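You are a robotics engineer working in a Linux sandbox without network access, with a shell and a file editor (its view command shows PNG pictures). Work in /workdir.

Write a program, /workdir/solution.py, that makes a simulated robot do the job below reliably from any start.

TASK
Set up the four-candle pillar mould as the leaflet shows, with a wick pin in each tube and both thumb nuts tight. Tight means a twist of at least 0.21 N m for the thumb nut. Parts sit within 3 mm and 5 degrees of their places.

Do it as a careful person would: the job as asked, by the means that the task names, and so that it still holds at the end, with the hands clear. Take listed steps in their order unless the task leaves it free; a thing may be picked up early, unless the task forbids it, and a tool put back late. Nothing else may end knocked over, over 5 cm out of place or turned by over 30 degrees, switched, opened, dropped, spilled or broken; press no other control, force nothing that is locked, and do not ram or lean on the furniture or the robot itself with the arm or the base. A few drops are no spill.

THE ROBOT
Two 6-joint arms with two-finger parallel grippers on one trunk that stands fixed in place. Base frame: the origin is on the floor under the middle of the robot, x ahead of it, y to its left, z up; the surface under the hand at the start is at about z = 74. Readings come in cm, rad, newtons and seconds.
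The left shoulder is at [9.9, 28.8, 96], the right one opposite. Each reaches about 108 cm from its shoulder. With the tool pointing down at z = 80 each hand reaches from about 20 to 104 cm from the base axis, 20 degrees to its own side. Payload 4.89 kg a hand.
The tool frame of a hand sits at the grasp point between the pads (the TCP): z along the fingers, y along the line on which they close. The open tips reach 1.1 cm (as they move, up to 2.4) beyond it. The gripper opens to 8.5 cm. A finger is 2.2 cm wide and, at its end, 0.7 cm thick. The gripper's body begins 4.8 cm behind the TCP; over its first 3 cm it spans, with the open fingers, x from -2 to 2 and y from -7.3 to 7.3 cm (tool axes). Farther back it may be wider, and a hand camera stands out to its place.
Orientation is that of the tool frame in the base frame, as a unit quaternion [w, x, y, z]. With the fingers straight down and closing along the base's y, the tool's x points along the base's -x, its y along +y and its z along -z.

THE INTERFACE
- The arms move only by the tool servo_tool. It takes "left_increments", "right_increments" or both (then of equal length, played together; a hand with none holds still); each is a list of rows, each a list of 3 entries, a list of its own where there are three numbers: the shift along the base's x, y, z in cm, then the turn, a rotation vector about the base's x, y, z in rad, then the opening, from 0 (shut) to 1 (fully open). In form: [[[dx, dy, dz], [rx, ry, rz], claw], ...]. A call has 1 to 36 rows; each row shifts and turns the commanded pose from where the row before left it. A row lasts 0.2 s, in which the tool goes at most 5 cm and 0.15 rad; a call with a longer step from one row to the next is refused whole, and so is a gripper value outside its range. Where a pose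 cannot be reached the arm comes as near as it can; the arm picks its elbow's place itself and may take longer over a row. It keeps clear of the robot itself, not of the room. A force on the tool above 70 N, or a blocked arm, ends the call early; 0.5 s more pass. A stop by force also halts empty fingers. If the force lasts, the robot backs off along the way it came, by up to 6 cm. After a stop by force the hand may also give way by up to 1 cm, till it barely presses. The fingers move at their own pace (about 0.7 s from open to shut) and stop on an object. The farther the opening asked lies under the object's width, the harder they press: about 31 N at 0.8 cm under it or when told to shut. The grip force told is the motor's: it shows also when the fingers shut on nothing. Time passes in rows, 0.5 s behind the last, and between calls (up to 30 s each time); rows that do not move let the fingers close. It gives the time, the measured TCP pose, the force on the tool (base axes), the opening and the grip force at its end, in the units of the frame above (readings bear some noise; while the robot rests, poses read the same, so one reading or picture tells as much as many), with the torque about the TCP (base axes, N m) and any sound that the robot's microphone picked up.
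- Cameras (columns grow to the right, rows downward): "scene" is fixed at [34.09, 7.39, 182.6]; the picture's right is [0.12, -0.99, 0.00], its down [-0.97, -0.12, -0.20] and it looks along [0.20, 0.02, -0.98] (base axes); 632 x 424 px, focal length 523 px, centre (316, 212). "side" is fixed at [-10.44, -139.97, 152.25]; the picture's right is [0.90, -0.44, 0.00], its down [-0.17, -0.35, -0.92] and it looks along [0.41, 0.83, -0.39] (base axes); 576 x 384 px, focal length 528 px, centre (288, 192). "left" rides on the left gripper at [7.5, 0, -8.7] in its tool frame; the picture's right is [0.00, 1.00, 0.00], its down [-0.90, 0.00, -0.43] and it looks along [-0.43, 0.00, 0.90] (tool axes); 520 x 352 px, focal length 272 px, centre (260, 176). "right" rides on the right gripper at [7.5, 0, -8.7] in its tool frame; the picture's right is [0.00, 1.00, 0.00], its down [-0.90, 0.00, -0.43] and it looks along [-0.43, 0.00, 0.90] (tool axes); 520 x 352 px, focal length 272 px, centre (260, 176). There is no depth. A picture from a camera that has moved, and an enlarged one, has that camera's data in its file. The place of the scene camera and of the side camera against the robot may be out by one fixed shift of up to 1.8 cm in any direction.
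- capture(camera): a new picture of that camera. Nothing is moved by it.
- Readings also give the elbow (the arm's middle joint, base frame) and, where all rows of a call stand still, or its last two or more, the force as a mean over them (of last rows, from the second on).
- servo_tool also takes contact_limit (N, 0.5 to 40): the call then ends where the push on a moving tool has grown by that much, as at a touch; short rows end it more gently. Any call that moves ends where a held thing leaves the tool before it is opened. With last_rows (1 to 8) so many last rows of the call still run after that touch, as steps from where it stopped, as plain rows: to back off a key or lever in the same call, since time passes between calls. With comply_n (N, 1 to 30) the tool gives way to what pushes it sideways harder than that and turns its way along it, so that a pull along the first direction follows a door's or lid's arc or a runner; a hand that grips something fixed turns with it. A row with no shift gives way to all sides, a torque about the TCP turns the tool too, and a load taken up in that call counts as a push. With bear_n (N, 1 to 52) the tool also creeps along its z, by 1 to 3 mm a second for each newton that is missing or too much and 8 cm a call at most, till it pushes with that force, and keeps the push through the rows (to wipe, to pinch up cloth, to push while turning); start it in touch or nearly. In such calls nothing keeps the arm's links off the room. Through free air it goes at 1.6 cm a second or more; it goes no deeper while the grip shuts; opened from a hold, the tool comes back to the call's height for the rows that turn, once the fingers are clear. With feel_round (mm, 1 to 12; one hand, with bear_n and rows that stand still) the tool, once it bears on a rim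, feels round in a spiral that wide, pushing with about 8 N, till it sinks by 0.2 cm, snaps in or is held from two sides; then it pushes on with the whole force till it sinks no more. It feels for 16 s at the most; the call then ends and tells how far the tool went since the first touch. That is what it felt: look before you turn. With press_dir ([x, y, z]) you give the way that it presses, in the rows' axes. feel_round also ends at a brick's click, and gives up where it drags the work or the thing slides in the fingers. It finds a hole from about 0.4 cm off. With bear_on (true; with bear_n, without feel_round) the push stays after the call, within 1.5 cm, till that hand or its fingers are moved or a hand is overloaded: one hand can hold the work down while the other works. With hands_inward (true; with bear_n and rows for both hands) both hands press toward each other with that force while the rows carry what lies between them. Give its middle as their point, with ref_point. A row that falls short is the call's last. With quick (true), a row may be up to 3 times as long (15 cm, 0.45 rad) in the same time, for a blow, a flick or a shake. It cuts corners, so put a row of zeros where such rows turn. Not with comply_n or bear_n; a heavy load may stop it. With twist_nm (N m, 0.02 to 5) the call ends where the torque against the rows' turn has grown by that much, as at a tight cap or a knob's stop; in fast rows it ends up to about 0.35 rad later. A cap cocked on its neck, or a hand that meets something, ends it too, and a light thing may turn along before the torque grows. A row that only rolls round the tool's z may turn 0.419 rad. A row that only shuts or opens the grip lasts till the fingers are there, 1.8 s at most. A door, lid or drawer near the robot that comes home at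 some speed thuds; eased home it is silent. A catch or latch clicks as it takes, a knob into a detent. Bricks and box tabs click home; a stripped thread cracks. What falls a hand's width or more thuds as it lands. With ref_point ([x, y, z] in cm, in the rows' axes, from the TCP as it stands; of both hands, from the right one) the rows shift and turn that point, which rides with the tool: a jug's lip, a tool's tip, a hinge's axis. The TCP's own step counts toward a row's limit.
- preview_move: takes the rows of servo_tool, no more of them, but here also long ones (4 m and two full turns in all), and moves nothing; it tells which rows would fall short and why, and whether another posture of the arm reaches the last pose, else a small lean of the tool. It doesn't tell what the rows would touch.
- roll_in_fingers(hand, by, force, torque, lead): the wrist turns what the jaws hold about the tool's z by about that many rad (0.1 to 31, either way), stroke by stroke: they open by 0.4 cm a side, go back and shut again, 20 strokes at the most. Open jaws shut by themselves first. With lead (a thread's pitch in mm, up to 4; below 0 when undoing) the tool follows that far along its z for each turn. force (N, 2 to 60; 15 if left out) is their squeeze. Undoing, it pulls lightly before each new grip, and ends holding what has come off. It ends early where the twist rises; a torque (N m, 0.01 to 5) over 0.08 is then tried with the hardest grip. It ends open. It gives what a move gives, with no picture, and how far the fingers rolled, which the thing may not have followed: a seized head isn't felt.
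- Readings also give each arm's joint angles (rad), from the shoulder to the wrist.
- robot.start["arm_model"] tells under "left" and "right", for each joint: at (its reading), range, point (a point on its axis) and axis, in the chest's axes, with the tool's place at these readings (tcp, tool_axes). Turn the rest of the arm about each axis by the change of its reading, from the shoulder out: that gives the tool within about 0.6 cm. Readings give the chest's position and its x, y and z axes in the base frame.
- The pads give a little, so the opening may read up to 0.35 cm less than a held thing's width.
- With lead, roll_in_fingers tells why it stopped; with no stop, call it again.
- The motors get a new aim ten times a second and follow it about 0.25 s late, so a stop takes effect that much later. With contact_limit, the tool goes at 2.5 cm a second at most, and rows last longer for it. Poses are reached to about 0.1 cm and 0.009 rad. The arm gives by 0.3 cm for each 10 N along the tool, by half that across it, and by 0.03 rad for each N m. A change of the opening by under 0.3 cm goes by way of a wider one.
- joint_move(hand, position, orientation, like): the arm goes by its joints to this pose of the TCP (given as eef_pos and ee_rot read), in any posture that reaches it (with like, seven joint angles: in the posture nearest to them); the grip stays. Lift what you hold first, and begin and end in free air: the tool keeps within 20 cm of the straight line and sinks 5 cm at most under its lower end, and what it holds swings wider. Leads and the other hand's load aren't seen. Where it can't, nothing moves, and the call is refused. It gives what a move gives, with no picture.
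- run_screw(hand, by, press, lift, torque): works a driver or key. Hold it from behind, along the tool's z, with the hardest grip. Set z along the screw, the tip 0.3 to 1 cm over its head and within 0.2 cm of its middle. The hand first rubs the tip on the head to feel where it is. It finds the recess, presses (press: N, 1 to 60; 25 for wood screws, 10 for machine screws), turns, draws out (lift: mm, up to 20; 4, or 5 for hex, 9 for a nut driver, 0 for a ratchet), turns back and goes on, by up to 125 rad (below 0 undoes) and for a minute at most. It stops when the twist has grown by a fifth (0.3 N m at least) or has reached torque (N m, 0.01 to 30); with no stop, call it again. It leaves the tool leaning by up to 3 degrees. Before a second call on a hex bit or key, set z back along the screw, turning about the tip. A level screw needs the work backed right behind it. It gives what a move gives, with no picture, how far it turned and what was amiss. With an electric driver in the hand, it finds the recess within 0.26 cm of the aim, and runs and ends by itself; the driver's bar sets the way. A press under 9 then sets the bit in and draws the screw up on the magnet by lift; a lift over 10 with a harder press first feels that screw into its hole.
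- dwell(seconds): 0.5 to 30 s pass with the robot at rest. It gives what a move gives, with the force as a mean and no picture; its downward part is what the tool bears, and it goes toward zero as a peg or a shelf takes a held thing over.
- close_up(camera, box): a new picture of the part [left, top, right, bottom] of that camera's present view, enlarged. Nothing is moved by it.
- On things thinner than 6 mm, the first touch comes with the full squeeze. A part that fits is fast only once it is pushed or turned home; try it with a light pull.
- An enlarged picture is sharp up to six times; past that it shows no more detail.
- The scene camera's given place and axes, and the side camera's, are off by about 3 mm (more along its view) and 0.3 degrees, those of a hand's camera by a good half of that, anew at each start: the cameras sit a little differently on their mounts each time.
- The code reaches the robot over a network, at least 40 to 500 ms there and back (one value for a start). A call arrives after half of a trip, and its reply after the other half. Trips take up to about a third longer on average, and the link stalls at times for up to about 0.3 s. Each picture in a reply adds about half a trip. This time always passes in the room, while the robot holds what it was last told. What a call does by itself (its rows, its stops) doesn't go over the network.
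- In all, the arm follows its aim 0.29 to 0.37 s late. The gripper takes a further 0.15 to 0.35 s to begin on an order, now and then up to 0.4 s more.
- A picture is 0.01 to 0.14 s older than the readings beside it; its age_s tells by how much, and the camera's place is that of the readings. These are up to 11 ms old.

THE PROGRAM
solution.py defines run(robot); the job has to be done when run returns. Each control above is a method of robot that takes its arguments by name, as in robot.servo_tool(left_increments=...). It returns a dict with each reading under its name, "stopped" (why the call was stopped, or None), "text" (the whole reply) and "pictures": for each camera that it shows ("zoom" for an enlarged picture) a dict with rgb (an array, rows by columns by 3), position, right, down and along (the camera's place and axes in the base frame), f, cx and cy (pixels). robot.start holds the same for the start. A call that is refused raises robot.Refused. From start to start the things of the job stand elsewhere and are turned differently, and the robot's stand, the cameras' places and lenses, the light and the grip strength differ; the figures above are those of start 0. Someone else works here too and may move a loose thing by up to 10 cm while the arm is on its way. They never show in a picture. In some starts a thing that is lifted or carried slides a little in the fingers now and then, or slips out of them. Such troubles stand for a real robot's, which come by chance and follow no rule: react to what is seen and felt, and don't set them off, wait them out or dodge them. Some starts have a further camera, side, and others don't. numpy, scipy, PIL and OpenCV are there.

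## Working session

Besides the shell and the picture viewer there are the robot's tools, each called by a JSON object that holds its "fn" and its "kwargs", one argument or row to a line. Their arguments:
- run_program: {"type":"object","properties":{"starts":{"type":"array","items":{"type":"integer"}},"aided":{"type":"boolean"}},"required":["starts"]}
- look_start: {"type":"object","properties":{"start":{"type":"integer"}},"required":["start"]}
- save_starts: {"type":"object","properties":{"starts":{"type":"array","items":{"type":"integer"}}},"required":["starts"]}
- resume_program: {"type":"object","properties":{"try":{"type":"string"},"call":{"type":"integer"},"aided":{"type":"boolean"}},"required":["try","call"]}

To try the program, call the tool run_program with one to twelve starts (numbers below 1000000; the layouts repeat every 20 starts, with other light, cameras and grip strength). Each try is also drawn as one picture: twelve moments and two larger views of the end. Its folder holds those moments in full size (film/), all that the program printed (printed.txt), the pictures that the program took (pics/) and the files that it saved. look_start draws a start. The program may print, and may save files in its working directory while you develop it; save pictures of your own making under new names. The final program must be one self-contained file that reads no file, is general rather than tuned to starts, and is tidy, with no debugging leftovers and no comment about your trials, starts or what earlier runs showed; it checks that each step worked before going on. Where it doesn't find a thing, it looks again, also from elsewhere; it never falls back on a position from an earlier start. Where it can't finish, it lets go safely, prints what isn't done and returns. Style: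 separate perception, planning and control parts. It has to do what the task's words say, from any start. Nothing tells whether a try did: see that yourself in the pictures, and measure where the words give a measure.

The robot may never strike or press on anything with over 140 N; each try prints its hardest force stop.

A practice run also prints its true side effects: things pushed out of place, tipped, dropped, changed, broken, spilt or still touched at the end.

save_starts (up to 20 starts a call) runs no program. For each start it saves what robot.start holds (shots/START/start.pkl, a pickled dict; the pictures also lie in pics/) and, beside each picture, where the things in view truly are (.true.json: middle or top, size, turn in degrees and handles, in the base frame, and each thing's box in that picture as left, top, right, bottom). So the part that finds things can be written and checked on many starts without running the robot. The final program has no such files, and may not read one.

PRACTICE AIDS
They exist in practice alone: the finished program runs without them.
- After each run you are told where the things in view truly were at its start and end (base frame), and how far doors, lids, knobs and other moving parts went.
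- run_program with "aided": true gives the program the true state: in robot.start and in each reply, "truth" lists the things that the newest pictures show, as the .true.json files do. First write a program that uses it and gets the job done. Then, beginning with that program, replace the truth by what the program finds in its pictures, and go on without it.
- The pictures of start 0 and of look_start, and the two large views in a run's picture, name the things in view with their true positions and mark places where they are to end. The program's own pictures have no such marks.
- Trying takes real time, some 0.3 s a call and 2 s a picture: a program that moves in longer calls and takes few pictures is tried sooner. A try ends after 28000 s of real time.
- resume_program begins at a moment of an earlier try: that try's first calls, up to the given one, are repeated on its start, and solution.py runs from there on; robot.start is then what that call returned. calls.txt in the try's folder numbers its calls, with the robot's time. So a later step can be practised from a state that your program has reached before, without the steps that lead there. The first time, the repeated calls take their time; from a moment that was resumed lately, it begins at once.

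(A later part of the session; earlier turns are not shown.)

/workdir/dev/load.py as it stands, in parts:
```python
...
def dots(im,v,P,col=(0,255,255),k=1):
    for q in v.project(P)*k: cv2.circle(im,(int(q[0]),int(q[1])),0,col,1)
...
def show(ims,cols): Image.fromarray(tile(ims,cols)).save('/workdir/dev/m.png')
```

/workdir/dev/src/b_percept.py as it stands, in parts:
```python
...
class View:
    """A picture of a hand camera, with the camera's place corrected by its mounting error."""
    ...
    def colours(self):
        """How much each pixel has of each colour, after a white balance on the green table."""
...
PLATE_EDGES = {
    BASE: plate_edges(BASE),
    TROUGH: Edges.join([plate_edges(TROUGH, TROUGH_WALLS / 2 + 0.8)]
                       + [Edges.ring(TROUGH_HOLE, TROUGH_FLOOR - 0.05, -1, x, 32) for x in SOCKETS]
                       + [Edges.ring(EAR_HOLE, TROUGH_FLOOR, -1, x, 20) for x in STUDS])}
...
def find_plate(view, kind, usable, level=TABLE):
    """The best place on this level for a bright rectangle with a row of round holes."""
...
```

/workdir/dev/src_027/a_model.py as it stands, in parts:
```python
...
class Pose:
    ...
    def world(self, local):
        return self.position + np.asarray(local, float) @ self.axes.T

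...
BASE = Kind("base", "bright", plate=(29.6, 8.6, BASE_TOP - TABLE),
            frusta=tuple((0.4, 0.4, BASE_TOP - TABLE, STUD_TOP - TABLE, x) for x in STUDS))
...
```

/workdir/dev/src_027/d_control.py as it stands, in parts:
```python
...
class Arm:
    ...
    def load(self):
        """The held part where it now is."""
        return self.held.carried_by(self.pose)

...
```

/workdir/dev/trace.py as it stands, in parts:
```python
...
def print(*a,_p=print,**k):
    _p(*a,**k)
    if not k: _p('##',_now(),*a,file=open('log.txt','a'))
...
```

```bash
cd /workdir; ls runs/028_start1523 runs/028_start1523/pics; cat runs/028_start1523/log.txt; cat runs/028_start1566/log.txt; cat dev/load.py dev/mont.py; python3 - <<'E'
from PIL import Image
import glob
fs=sorted(glob.glob('/workdir/runs/028_start1523/pics/*right.png'))+sorted(glob.glob('/workdir/runs/028_start1566/pics/*right.png'))
print(fs)
W=Image.new('RGB',(520*3,352*4))
for i,f in enumerate(fs): W.paste(Image.open(f),(520*(i%3),352*(i//3)))
W.save('/workdir/dev/m.png')
E
```

```text
runs/028_start1523:
calls.txt
film
film.png
log.txt
pics
printed.txt
rec.pkl
solution.py

runs/028_start1523/pics:
000_left.json
000_left.png
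000_right.json
000_right.png
000_scene.json
000_scene.png
000_side.json
000_side.png
002_right.json
002_right.png
005_right.json
005_right.png
007_right.json
007_right.png
010_right.json
010_right.png
## [8 None] Stopping: the base is nowhere to be seen. Not done: 4 x wick pin, 4 x seal, 4 x tube, 1 x pouring trough, 2 x spacer sleeve, 2 x thumb nut, tightening the thumb nuts.
END [8 None] real 10
## [8 None] Stopping: the base is nowhere to be seen. Not done: 4 x wick pin, 4 x seal, 4 x tube, 1 x pouring trough, 2 x spacer sleeve, 2 x thumb nut, tightening the thumb nuts.
END [8 None] real 16
import glob,pickle,json,time
from PIL import Image
exec(''.join(open(f).read() for f in sorted(glob.glob('/workdir/dev/src/[a-e]_*.py'))))
from lib import tile
np.set_printoptions(suppress=True,linewidth=200,precision=3)
NAME={PIN:'wick pin',SEAL:'mould seal',TUBE:'mould tube',SPACER:'spacer sleeve',NUT:'thumb nut'}
def dots(im,v,P,col=(0,255,255),k=1):
    for q in v.project(P)*k: cv2.circle(im,(int(q[0]),int(q[1])),0,col,1)
def records(run):
    R=[]
    with open(run+'/rec.pkl','rb') as f:
        while True:
            try: R.append(pickle.load(f))
            except EOFError: return R
def picture(call):
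    p=dict(list(call['pics'].values())[0]); p['rgb']=cv2.imdecode(np.frombuffer(p['rgb'],np.uint8),1); return p
def truth(run):
    s=int(run.split('start')[-1])%20; T={}
    for f in glob.glob(f'/workdir/shots/{s}/pics/*.true.json'):
        for x in json.load(open(f))['things']: T[(x['name'],tuple(x['centre']))]=x
    return list(T.values())
KINDS={k.name:k for k in LEAFLET_ORDER+(BASE,)}
def undump(d): return d and Part(d[1],d[2],KINDS[d[0]],d[3])
def views(run):
    R=records(run); calls={r['n']:r for r in R if r['tag']=='call'}; V={}
    for r in R:
        if r['tag']=='view':
            v=V[r['n']]=View(picture(calls[r['n']]),r['gap'],r['mount']); v.rec=r; v.label=r['label']; v.truth=calls[r['n']]['reply'].get('truth',[])
            v.held=undump(r['held'])
            if r['base']:
                v.bench=Bench(undump(r['base'])); v.bench.home={(KINDS[k],p) for k,p in r['home']}; v.bench.loose=[undump(p) for p in r['loose']]
    return V
def crop(v,P,half=2.6,k=200,img=None):
    c=v.project(P); h=half*v.focal/v.depth(P); s=k/(2*h)
    return cv2.warpAffine(np.uint8(v.rgb if img is None else img),np.float32([[s,0,k/2-s*(c[0]-.5)],[0,s,k/2-s*(c[1]-.5)]]),(k,k),flags=cv2.INTER_CUBIC)
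def show(ims,cols): Image.fromarray(tile(ims,cols)).save('/workdir/dev/m.png')
import sys
from PIL import Image, ImageDraw
def mont(files,out,cols=3,scale=1.0):
    ims=[Image.open(f).convert('RGB') for f in files]
    w=int(max(i.size[0] for i in ims)*scale); h=int(max(i.size[1] for i in ims)*scale)
    rows=(len(ims)+cols-1)//cols
    M=Image.new('RGB',(w*cols,h*rows))
    for k,(i,f) in enumerate(zip(ims,files)):
        i=i.resize((int(i.size[0]*scale),int(i.size[1]*scale)),Image.LANCZOS)
        ImageDraw.Draw(i).text((3,3),f.split('/')[-1],fill=(255,255,0))
        M.paste(i,((k%cols)*w,(k//cols)*h))
    M.save(out)
if __name__=='__main__':
    mont(sys.argv[4:],sys.argv[1],int(sys.argv[2]),float(sys.argv[3]))
['/workdir/runs/028_start1523/pics/000_right.png', '/workdir/runs/028_start1523/pics/002_right.png', '/workdir/runs/028_start1523/pics/005_right.png', '/workdir/runs/028_start1523/pics/007_right.png', '/workdir/runs/028_start1523/pics/010_right.png', '/workdir/runs/028_start1566/pics/000_right.png', '/workdir/runs/028_start1566/pics/002_right.png', '/workdir/runs/028_start1566/pics/005_right.png', '/workdir/runs/028_start1566/pics/007_right.png', '/workdir/runs/028_start1566/pics/010_right.png']
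```

View /workdir/dev/m.png

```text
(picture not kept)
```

```bash
cd /workdir/dev; sed -n 1,420p src/b_percept.py
```

```text
# =============================================================================================
# Perception
# =============================================================================================

TABLE_COLOUR = np.array([79.0, 100.0, 87.0])


def ramp(x, low, high):
    return np.clip((x - low) / (high - low), 0, 1)


class View:
    """A picture of a hand camera, with the camera's place corrected by its mounting error."""

    def __init__(self, picture, gap, mount=np.zeros(6)):
        self.rgb = np.asarray(picture["rgb"], np.float32)
        self.gap = gap
        self.focal = float(picture["f"])
        self.centre = np.array([picture["cx"], picture["cy"]], float)
        self.told_position = np.array(picture["position"], float)
        self.told_axes = Rotation.from_matrix(
            np.array([picture[k] for k in ("right", "down", "along")], float).T).as_matrix()
        tool_axes = self.told_axes @ CAMERA_AXES.T
        self.tool = Pose(self.told_position - tool_axes @ CAMERA_AT, tool_axes)
        self.remount(mount)

    def remount(self, mount):
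        self.position = self.told_position + self.told_axes @ mount[:3]
        self.axes = self.told_axes @ Rotation.from_rotvec(mount[3:]).as_matrix()

    def depth(self, points):
        return (np.asarray(points) - self.position) @ self.axes[:, 2]

    def project(self, points):
        local = (np.asarray(points) - self.position) @ self.axes
        return self.centre + self.focal * local[..., :2] / np.maximum(local[..., 2:], 0.3)

    def on_level(self, pixels, z):
        """Where the rays through these pixels meet the height z."""
        rays = (np.asarray(pixels) - self.centre) / self.focal @ self.axes[:, :2].T + self.axes[:, 2]
        return self.position + rays * (z - self.position[2]) / np.minimum(rays[..., 2:], -0.02)

    def sample(self, image, pixels, outside=0.0):
        return ndimage.map_coordinates(image, [pixels[..., 1] - 0.5, pixels[..., 0] - 0.5],
                                       order=1, cval=outside)

    def draw(self, hulls, grow=0, origin=(0, 0), shape=None):
        """A mask of these convex bodies, in the whole picture or in a window of it."""
        mask = np.zeros(shape or self.rgb.shape[:2], np.uint8)
        for hull in hulls:
            if self.depth(hull).max() > 1:
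                pixels = np.clip(self.project(hull) - origin - 0.5, -2000, 2000)
                cv2.fillConvexPoly(mask, cv2.convexHull(np.int32(pixels * 16)), 1, shift=4)
        return grown(mask, grow)

    @cached_property
    def open_view(self):
        """1 where the hand's own fingers don't stand in the way."""
        hulls = [self.tool.world(box_corners(*box)) for box in finger_boxes(self.gap)]
        return 1 - self.draw(hulls, grow=int(self.focal / 90)).astype(np.float32)

    def open_view_past(self, hulls):
        """1 where neither the fingers nor these bodies stand in the way."""
        return self.open_view * (1 - self.draw(hulls, grow=3))

    @cached_property
    def colours(self):
        """How much each pixel has of each colour, after a white balance on the green table."""
        smooth = cv2.GaussianBlur(self.rgb, (0, 0), 0.6)
        r, g, b = smooth.transpose(2, 0, 1)
        table = (g > 1.1 * r) & (g < 1.6 * r) & (g > 1.03 * b) & (g < 1.35 * b) & (g > 35)
        if table.mean() > 0.03:
            smooth = smooth * np.float32(TABLE_COLOUR / np.median(smooth[table], axis=0))
        r, g, b = smooth.transpose(2, 0, 1)
        total = r + g + b + 15
        red = ramp((r - g) / total, 0.1, 0.25) * ramp((g - b) / total, 0.17, 0.11)
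        yellow = ramp((np.minimum(r, g) - b) / total, 0.06, 0.15)
        blue = ramp((b - r) / total, 0.09, 0.17)
        plain = ramp((r - g) / total, 0.1, 0.05) * (1 - yellow) * (1 - blue)
        green = ramp((g - (r + b) / 2) / total, 0.012, 0.042)
        return {"red": red, "yellow": yellow, "blue": blue,
                "green": plain * green, "grey": plain * (1 - green),
                "bright": plain * ramp(r, 90, 125) * (1 - green ** 2),
                "dark": plain * (1 - green) * ramp(g, 100, 80)}

    @cached_property
    def table(self):
        """1 within the table's outline."""
        green = cv2.erode(np.uint8(self.colours["green"] > 0.8), np.ones((7, 7), np.uint8))
        mask = np.zeros_like(green)
        if green.any():
            cv2.fillConvexPoly(mask, cv2.convexHull(cv2.findNonZero(green)), 1)
        return mask

    def level_map(self, image, z, centre, half, step):
        """The image as it lies at height z, on a square grid (rows along x) about centre."""
        ticks = np.arange(-half, half + step / 2, step)
        x, y = np.meshgrid(centre[0] + ticks, centre[1] + ticks, indexing="ij")
        pixels = self.project(np.stack([x, y, np.full_like(x, z)], axis=-1))
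        return self.sample(image, pixels).astype(np.float32)


def grown(mask, pixels):
    if pixels < 1:
        return mask
    return cv2.dilate(mask, cv2.getStructuringElement(cv2.MORPH_ELLIPSE, (2 * pixels + 1,) * 2))


# ---- fitting a model's edges to a picture ---------------------------------------------------

@dataclass
class Edges:
    """Points on edges, each with a tangent and a direction in which the picture gets darker."""
    points: np.ndarray
    tangents: np.ndarray
    darker: np.ndarray

    @classmethod
    def ring(cls, radius, height, sign, x=0.0, count=48):
        around = spokes(count)
        return cls(radius * around + [x, 0, height], np.cross(UP, around), sign * around)

    @classmethod
    def line(cls, start, end, darker, count):
        points = np.linspace(start, end, count)
        return cls(points, np.tile(unit(points[1] - points[0]), (count, 1)), np.tile(darker, (count, 1)))

    @classmethod
    def join(cls, many):
        return cls(*(np.vstack([getattr(e, name) for e in many])
                     for name in ("points", "tangents", "darker")))

    def only(self, chosen):
        return Edges(self.points[chosen], self.tangents[chosen], self.darker[chosen])

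    def on(self, part):
        return Edges(part.world(self.points), self.tangents @ part.axes.T, self.darker @ part.axes.T)


def find_edges(view, image, edges, reach, least, usable=None):
    """The sharpest step in the image near each model point: pixels, normals and validity."""
    pixels = view.project(edges.points)
    along = unit(view.project(edges.points + 0.01 * edges.tangents) - pixels)
    normals = along[:, ::-1] * [1, -1]
    side = ((view.project(edges.points + 0.01 * edges.darker) - pixels) * normals).sum(1)
    normals = normals * np.where(side < 0, -1, 1)[:, None]
    step = 0.25
    offsets = np.arange(-reach - 2, reach + 2.01, step)
    profiles = view.sample(image, pixels[:, None] + offsets[:, None] * normals[:, None], np.nan)
    fall = -ndimage.gaussian_filter1d(profiles, 0.7 / step, axis=1, order=1, mode="nearest") / step
    fall = np.nan_to_num(fall)
    inner = np.abs(offsets) <= reach
    peak = np.argmax(np.where(inner, fall, -np.inf), axis=1)
    before, top, after = (fall[np.arange(len(peak)), peak + k] for k in (-1, 0, 1))
    shift = np.clip(0.5 * (before - after) / np.minimum(before - 2 * top + after, -1e-6), -1, 1)
    found = pixels + (offsets[peak] + step * shift)[:, None] * normals
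    visible = view.sample(view.open_view if usable is None else usable, pixels) > 0.9
    return found, normals, visible & (top > least) & (top >= before) & (top >= after), visible


def solve(residuals, start, spread, centre=None, scale=0.4, rounds=6):
    """Robust least squares in pixels; spread is how far each unknown may be from centre."""
    x = np.array(start, float)
    centre = x.copy() if centre is None else centre
    spread = np.asarray(spread, float)
    for _ in range(rounds):
        r = residuals(x)
        jacobian = np.stack([(residuals(x + h) - r) / h.sum()
                             for h in np.diag(np.minimum(spread * 0.01, 1e-3))], axis=1)
        weighted = jacobian.T / (scale ** 2 + r ** 2)
        x -= np.linalg.solve(weighted @ jacobian + np.diag(spread ** -2.0),
                             weighted @ r + (x - centre) / spread ** 2)
    return x


def fit_part(view, image, part, edges, spread, reach, pivot=None, least=2.5, usable=None):
    """Shifts and turns a part till its edges lie on the image's.

    spread tells how far it may shift along, and turn about, the axes of pivot. The score becomes
    the share of the edge points in view that agree.
    """
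    pivot = pivot or Pose(part.position)
    spread = np.asarray(spread, float)
    free = spread > 0

    def moved(x):
        change = np.zeros(6)
        change[free] = x
        return part.turned(pivot.axes @ change[3:], pivot.position).shifted(pivot.axes @ change[:3])

    pixels = reach * view.focal / max(view.depth(part.world(edges.points)).mean(), 8)
    x = start = np.zeros(free.sum())
    for within in [r for r in (pixels, pixels / 2) if r > 2.5] + [2.5, 1.5]:
        placed = edges.on(moved(x))
        found, normals, good, visible = find_edges(view, image, placed, within, least, usable)
        if good.sum() < 8:
            return replace(part, score=0.0)

        def residuals(y):
            return ((view.project(moved(y).world(edges.points)) - found) * normals).sum(1)[good]

        x = solve(residuals, x, spread[free], start, scale=max(0.4, within / 5), rounds=4)
    agree = (np.abs(residuals(x)) < 0.5 + view.focal / 1400).sum()
    return replace(moved(x), score=float(agree / max(visible.sum(), len(good) / 4)))


# ---- the round parts ------------------------------------------------------------------------

def ring_edges(rings):
    return Edges.join([Edges.ring(*ring) for ring in rings])


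def outline_edges(view, part):
    """The points of a round part's rims that lie on its outline in this view."""
    rims = {rim for r0, r1, z0, z1, _ in part.kind.frusta for rim in ((r0, z0), (r1, z1))}
    edges = Edges.join([Edges.ring(radius, height, 1) for radius, height in sorted(rims)])
    beyond = view.project(part.world(edges.points + 0.08 * edges.darker))
    outside = np.ones(len(beyond), bool)
    for hull in part.hulls():
        contour = cv2.convexHull(np.float32(view.project(hull)))
        outside &= [cv2.pointPolygonTest(contour, (float(u), float(v)), False) < 0 for u, v in beyond]
    return edges.only(outside)


def coloured_hulls(part):
    """The pieces of a part that show its colour: of a pin, that is the top of its foot."""
    if part.kind is PIN:
        return [part.world(PIN.radius * spokes(24) + 0.8 * UP)]
    return part.hulls()


def match_outline(view, colour, usable, part, reach):
    """Slides a part's outline over a colour map. Gives it at its best place, with a score."""
    hulls = coloured_hulls(part)
    pixels = view.project(np.vstack(hulls))
    if view.depth(part.position) < 4 or np.ptp(pixels, axis=0).max() > 400:
        return replace(part, score=0.0)
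    rim = int(np.clip(0.25 * view.focal / view.depth(part.position), 2, 5))
    low = np.floor(pixels.min(0)).astype(int) - rim - 2
    size = np.ceil(pixels.max(0)).astype(int) + rim + 3 - low
    inside = view.draw(hulls, origin=low, shape=(size[1], size[0]))
    around = (grown(inside, rim) - inside).astype(np.float32)
    inside = inside.astype(np.float32)

    def window(image):
        shift = np.float32([[1, 0, reach - low[0]], [0, 1, reach - low[1]]])
        return cv2.warpAffine(image, shift, tuple(int(s) + 2 * reach for s in size),
                              flags=cv2.INTER_NEAREST)

    def share(template, least):
        seen = cv2.matchTemplate(window(usable), template, cv2.TM_CCORR)
        hit = cv2.matchTemplate(window(colour * usable), template, cv2.TM_CCORR)
        return hit / np.maximum(seen, least * template.sum() + 1e-6)

    scores = share(inside, 0.85) - share(around, 0.3)
    row, column = np.unravel_index(np.argmax(scores), scores.shape)
    anchor = np.vstack(hulls).mean(0)
    moved = view.on_level(view.project(anchor) + [column - reach, row - reach], anchor[2])
    return replace(part.shifted(moved - anchor), score=float(scores[row, column]))


def table_around(view, part, usable):
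    """The share of green table in a band round the part."""
    inside = view.draw(part.hulls())
    gap = int(np.clip(0.2 * view.focal / view.depth(part.position), 2, 5))
    band = (grown(inside, 2 * gap) - grown(inside, gap)) * usable
    return float((band * view.colours["green"]).sum() / max(band.sum(), 1))


def shows_bare_table(view, part, usable):
    """Whether the view shows plain table where the part was thought to be."""
    pixels = view.project(np.vstack(coloured_hulls(part)))
    inside = view.draw(coloured_hulls(part)) > 0
    return bool(view.sample(usable, pixels).mean() > 0.7 and inside.any()
                and (view.colours["green"] * usable)[inside].mean() > 0.6)


def centre_standing(view, part, usable=None, reach=0.3):
    """Centres a part that stands on either end by the rings on top of it."""
    rings = part.kind.rings if part.axis[2] > 0 else part.kind.under_rings
    return fit_part(view, view.rgb[..., part.kind.channel], part, ring_edges(rings),
                    (1, 1, 0, 0, 0, 0), reach, least=1.5, usable=usable)


def right_way_up(view, part, usable=None):
    """Above zero if the view shows the top of this upright part, below if it shows its underside."""
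    if not part.kind.under_rings:
        return 1.0
    return (centre_standing(view, part, usable).score
            - centre_standing(view, part.flipped(), usable).score - part.kind.top_lead)


def standing_parts(view, kind, usable):
    """The parts of one kind that stand upright on the table in this view."""
    colour = view.colours[kind.colour].copy()
    blobs, _ = ndimage.label(grown(np.uint8(colour * usable > 0.5), 1))
    rise = np.vstack(coloured_hulls(Part(np.zeros(3), kind=kind)))[:, 2].mean()
    found = []
    for index, box in enumerate(ndimage.find_objects(blobs), 1):
        for _ in range(3):
            rows, columns = np.nonzero((blobs[box] == index) & (colour[box] > 0.5))
            if len(rows) < 12:
                break
            pixels = np.c_[columns + box[1].start, rows + box[0].start] + 0.5
            foot = view.on_level(pixels.mean(0), TABLE + rise) - rise * UP
            disc = np.pi * (kind.radius * view.focal / view.depth(foot)) ** 2
            if not (0.25 * disc < len(rows) < (15 if kind is TUBE else 2.8) * disc
                    and view.depth(foot) < 75):
                break
            part = Part(foot, kind=kind)
            for reach in (int(np.ptp(pixels, axis=0).max() / 2) + 2, 4, 2):
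                part = match_outline(view, colour, usable, part, reach)
            if part.score < 0.45:
                break
            apart = all(flat_distance(part.position, old.position) > 2 * kind.radius for old in found)
            if apart and table_around(view, part, usable) > 0.4:
                found.append(centre_standing(view, part, usable))
            colour[view.draw(coloured_hulls(part), grow=2) > 0] = 0
    return [part for part in found
            if part.score > kind.least_score and right_way_up(view, part, usable) > 0]


# ---- the base and the trough ----------------------------------------------------------------

def plate_edges(kind, long_from=0.0):
    """The sides of a bright plate with rounded corners; the long ones from long_from outward."""
    length, width, z = kind.plate
    x, y = length / 2, width / 2
    lines = []
    for s in (-1, 1):
        lines.append(Edges.line((s * x, 1 - y, z), (s * x, y - 1, z), (s, 0, 0), 16))
        lines += [Edges.line((t * long_from, s * y, z), (t * (x - 1), s * y, z), (0, s, 0),
                             int(2 * (x - long_from)) + 1) for t in (-1, 1)]
    return Edges.join(lines)


PLATE_EDGES = {
    BASE: plate_edges(BASE),
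    TROUGH: Edges.join([plate_edges(TROUGH, TROUGH_WALLS / 2 + 0.8)]
                       + [Edges.ring(TROUGH_HOLE, TROUGH_FLOOR - 0.05, -1, x, 32) for x in SOCKETS]
                       + [Edges.ring(EAR_HOLE, TROUGH_FLOOR, -1, x, 20) for x in STUDS])}


def centre_plate(view, plate, reach, usable=None, spread=(2, 2, 0, 0, 0, 0.2)):
    return fit_part(view, view.rgb.min(axis=2), plate, PLATE_EDGES[plate.kind], spread, reach,
                    least=6, usable=usable)


def find_plate(view, kind, usable, level=TABLE):
    """The best place on this level for a bright rectangle with a row of round holes."""
    length, width, height = kind.plate
    z, step = level + height, 0.4
    centre = view.on_level(view.centre, z)
    half = min(1.1 * (view.position[2] - z), 60) // step * step
    evidence = view.level_map((2 * view.colours["bright"] - 1) * usable, z, centre, half, step)
    x, y = np.meshgrid(*[np.arange(-42, 43) * step] * 2, indexing="ij")
    best = Part.level(kind, 0, 0, score=-1.0)
    for angle in np.radians(np.arange(0, 180, 3)):
        along, across = x * np.cos(angle) + y * np.sin(angle), y * np.cos(angle) - x * np.sin(angle)
        beyond = np.maximum(np.abs(along) - length / 2, np.abs(across) - width / 2)
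        hole = np.min([np.hypot(along - s, across) for s in SOCKETS], axis=0) < 1.4
        face, band = (beyond < -0.2) & ~hole, (beyond > 0.3) & (beyond < 1.3)
        kernel = face / face.sum() - band / band.sum()
        if kind is TROUGH:
            kernel += face / face.sum() - hole / hole.sum()
        scores = cv2.filter2D(evidence, -1, np.float32(kernel), borderType=cv2.BORDER_CONSTANT)
        i, j = np.unravel_index(np.argmax(scores), scores.shape)
        if scores[i, j] > best.score:
            best = Part.level(kind, centre[0] - half + i * step, centre[1] - half + j * step, angle,
                              level, float(scores[i, j]))
    return centre_plate(view, best, 1.0 if kind is BASE else 0.7, usable)


def calibrate(views, base):
    """The mounting errors of the hand cameras and the base's place, from views of the base.

    views maps each hand to its views. The last unknown of each camera is the number of pixels
    by which its blur widens bright things.
    """
    hands = list(views)
    start = np.r_[base.position[:2], base.heading, np.zeros(7 * len(hands))]
    spread = np.r_[2, 2, 0.2, np.tile([0.1, 0.1, 0.2, 0.002, 0.002, 0.001, 0.03], len(hands))]

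    def posed(x):
        edges = PLATE_EDGES[BASE].on(Part.level(BASE, *x[:3]))
        for hand, own in zip(hands, x[3:].reshape(-1, 7)):
            for view in views[hand]:
                view.remount(own[:6])
                yield view, edges, own[6]

    x = start
    for reach in (8, 4, 2, 1.5):
        seen = [find_edges(view, view.rgb.min(axis=2), edges, reach, 6) for view, edges, _ in posed(x)]

        def residuals(y):
            return np.concatenate([((view.project(edges.points) - found) * normals).sum(1)[good] + blur
                                   for (view, edges, blur), (found, normals, good, _)
                                   in zip(posed(y), seen)])

        x = solve(residuals, x, spread, start, scale=max(0.3, reach / 5), rounds=4)
    return dict(zip(hands, x[3:].reshape(-1, 7)[:, :6])), Part.level(BASE, *x[:3])


# ---- a part that has fallen -----------------------------------------------------------------

def stray_evidence(view, kind, known, distance):
    """+1 where a pixel has the kind's colour, -1 where it hasn't, and 0 where that tells nothing."""
    colour = view.colours["grey" if kind is PIN else kind.colour]
    alike = [part for part in known
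             if kind in (PIN, part.kind) or (kind is SPACER and part.kind in ROUND_KINDS)]
    across = 2 * int(1.7 * kind.radius * view.focal / distance) + 1
    solid = view.colours["green"] < 0.5 if kind is PIN else colour > 0.5
    too_wide = cv2.morphologyEx(np.uint8(solid), cv2.MORPH_OPEN,
                                cv2.getStructuringElement(cv2.MORPH_ELLIPSE, (across, across)))
    telling = view.open_view * (1 - view.draw(hulls_of(alike), grow=2)) * (1 - grown(too_wide, 2))
    if kind in (PIN, SPACER):
        telling = telling * view.table
    unhidden = 1 - view.draw(hulls_of(known)[1:], grow=1)
    return np.float32(telling * (colour - (1 - colour) * unhidden))
```

```bash
cd /workdir/dev; cat > tmp.py <<'E'
from load import *
ims=[]
for run in ('028_start1523','028_start1566','028_start1501'):
  for f in sorted(glob.glob(f'/workdir/runs/{run}/pics/*right.png'))[:2]:
    p=json.load(open(f[:-4]+'.json')); p['rgb']=np.array(Image.open(f).convert('RGB'))
    v=View(p,8.5)
    smooth = cv2.GaussianBlur(v.rgb, (0, 0), 0.6)
    r, g, b = smooth.transpose(2, 0, 1)
    table = (g > 1.1 * r) & (g < 1.6 * r) & (g > 1.03 * b) & (g < 1.35 * b) & (g > 35)
    b_=find_plate(v,BASE,v.open_view)
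    print(run,f[-13:],table.mean(),np.median(smooth[table],axis=0),b_.position,b_.heading,b_.score,{k:p[k] for k in ('f','cx','cy','position')})
    im=np.uint8(v.rgb).copy(); dots(im,v,b_.world(PLATE_EDGES[BASE].points))
    ims+=[im]+[np.uint8(255*np.dstack([v.colours[k]]*3)) for k in('bright','green')]
show(ims,3)
E
python3 tmp.py
```

```text
028_start1523 000_right.png 0.6080255681818182 [ 81.25  103.326  90.467] [67.977 -6.02  74.   ] 1.572948404539578 0.5131578947368421 {'f': 271.7, 'cx': 260.0, 'cy': 176.0, 'position': [55.64, -18.19, 108.22]}
028_start1523 002_right.png 0.6120520104895105 [70.162 89.202 76.689] [67.914 -5.792 74.   ] 1.5762289034498078 0.5131578947368421 {'f': 271.7, 'cx': 260.0, 'cy': 176.0, 'position': [61.61, -10.09, 120.74]}
028_start1566 000_right.png 0.5713122814685314 [70.612 89.637 79.665] [67.953 -5.977 74.   ] 1.5734665303672757 0.5174825174825175 {'f': 271.7, 'cx': 260.0, 'cy': 176.0, 'position': [61.23, -25.45, 112.24]}
028_start1566 002_right.png 0.6263385052447552 [72.393 91.588 80.245] [67.975 -5.725 74.   ] 1.5695608423310905 0.4868421052631579 {'f': 271.7, 'cx': 260.0, 'cy': 176.0, 'position': [61.64, -9.92, 120.84]}
028_start1501 000_right.png 0.6399530157342658 [ 83.453 105.17   90.133] [67.988 -0.964 74.   ] 1.5776211410083631 0.9736842105263158 {'f': 271.7, 'cx': 260.0, 'cy': 176.0, 'position': [57.77, -16.18, 109.99]}
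028_start1501 004_right.png 0.5463177447552447 [72.501 92.054 79.029] [67.908 -0.959 74.   ] 1.5795390814815975 0.9615384615384616 {'f': 271.7, 'cx': 260.0, 'cy': 176.0, 'position': [55.4, -34.06, 122.44]}
```

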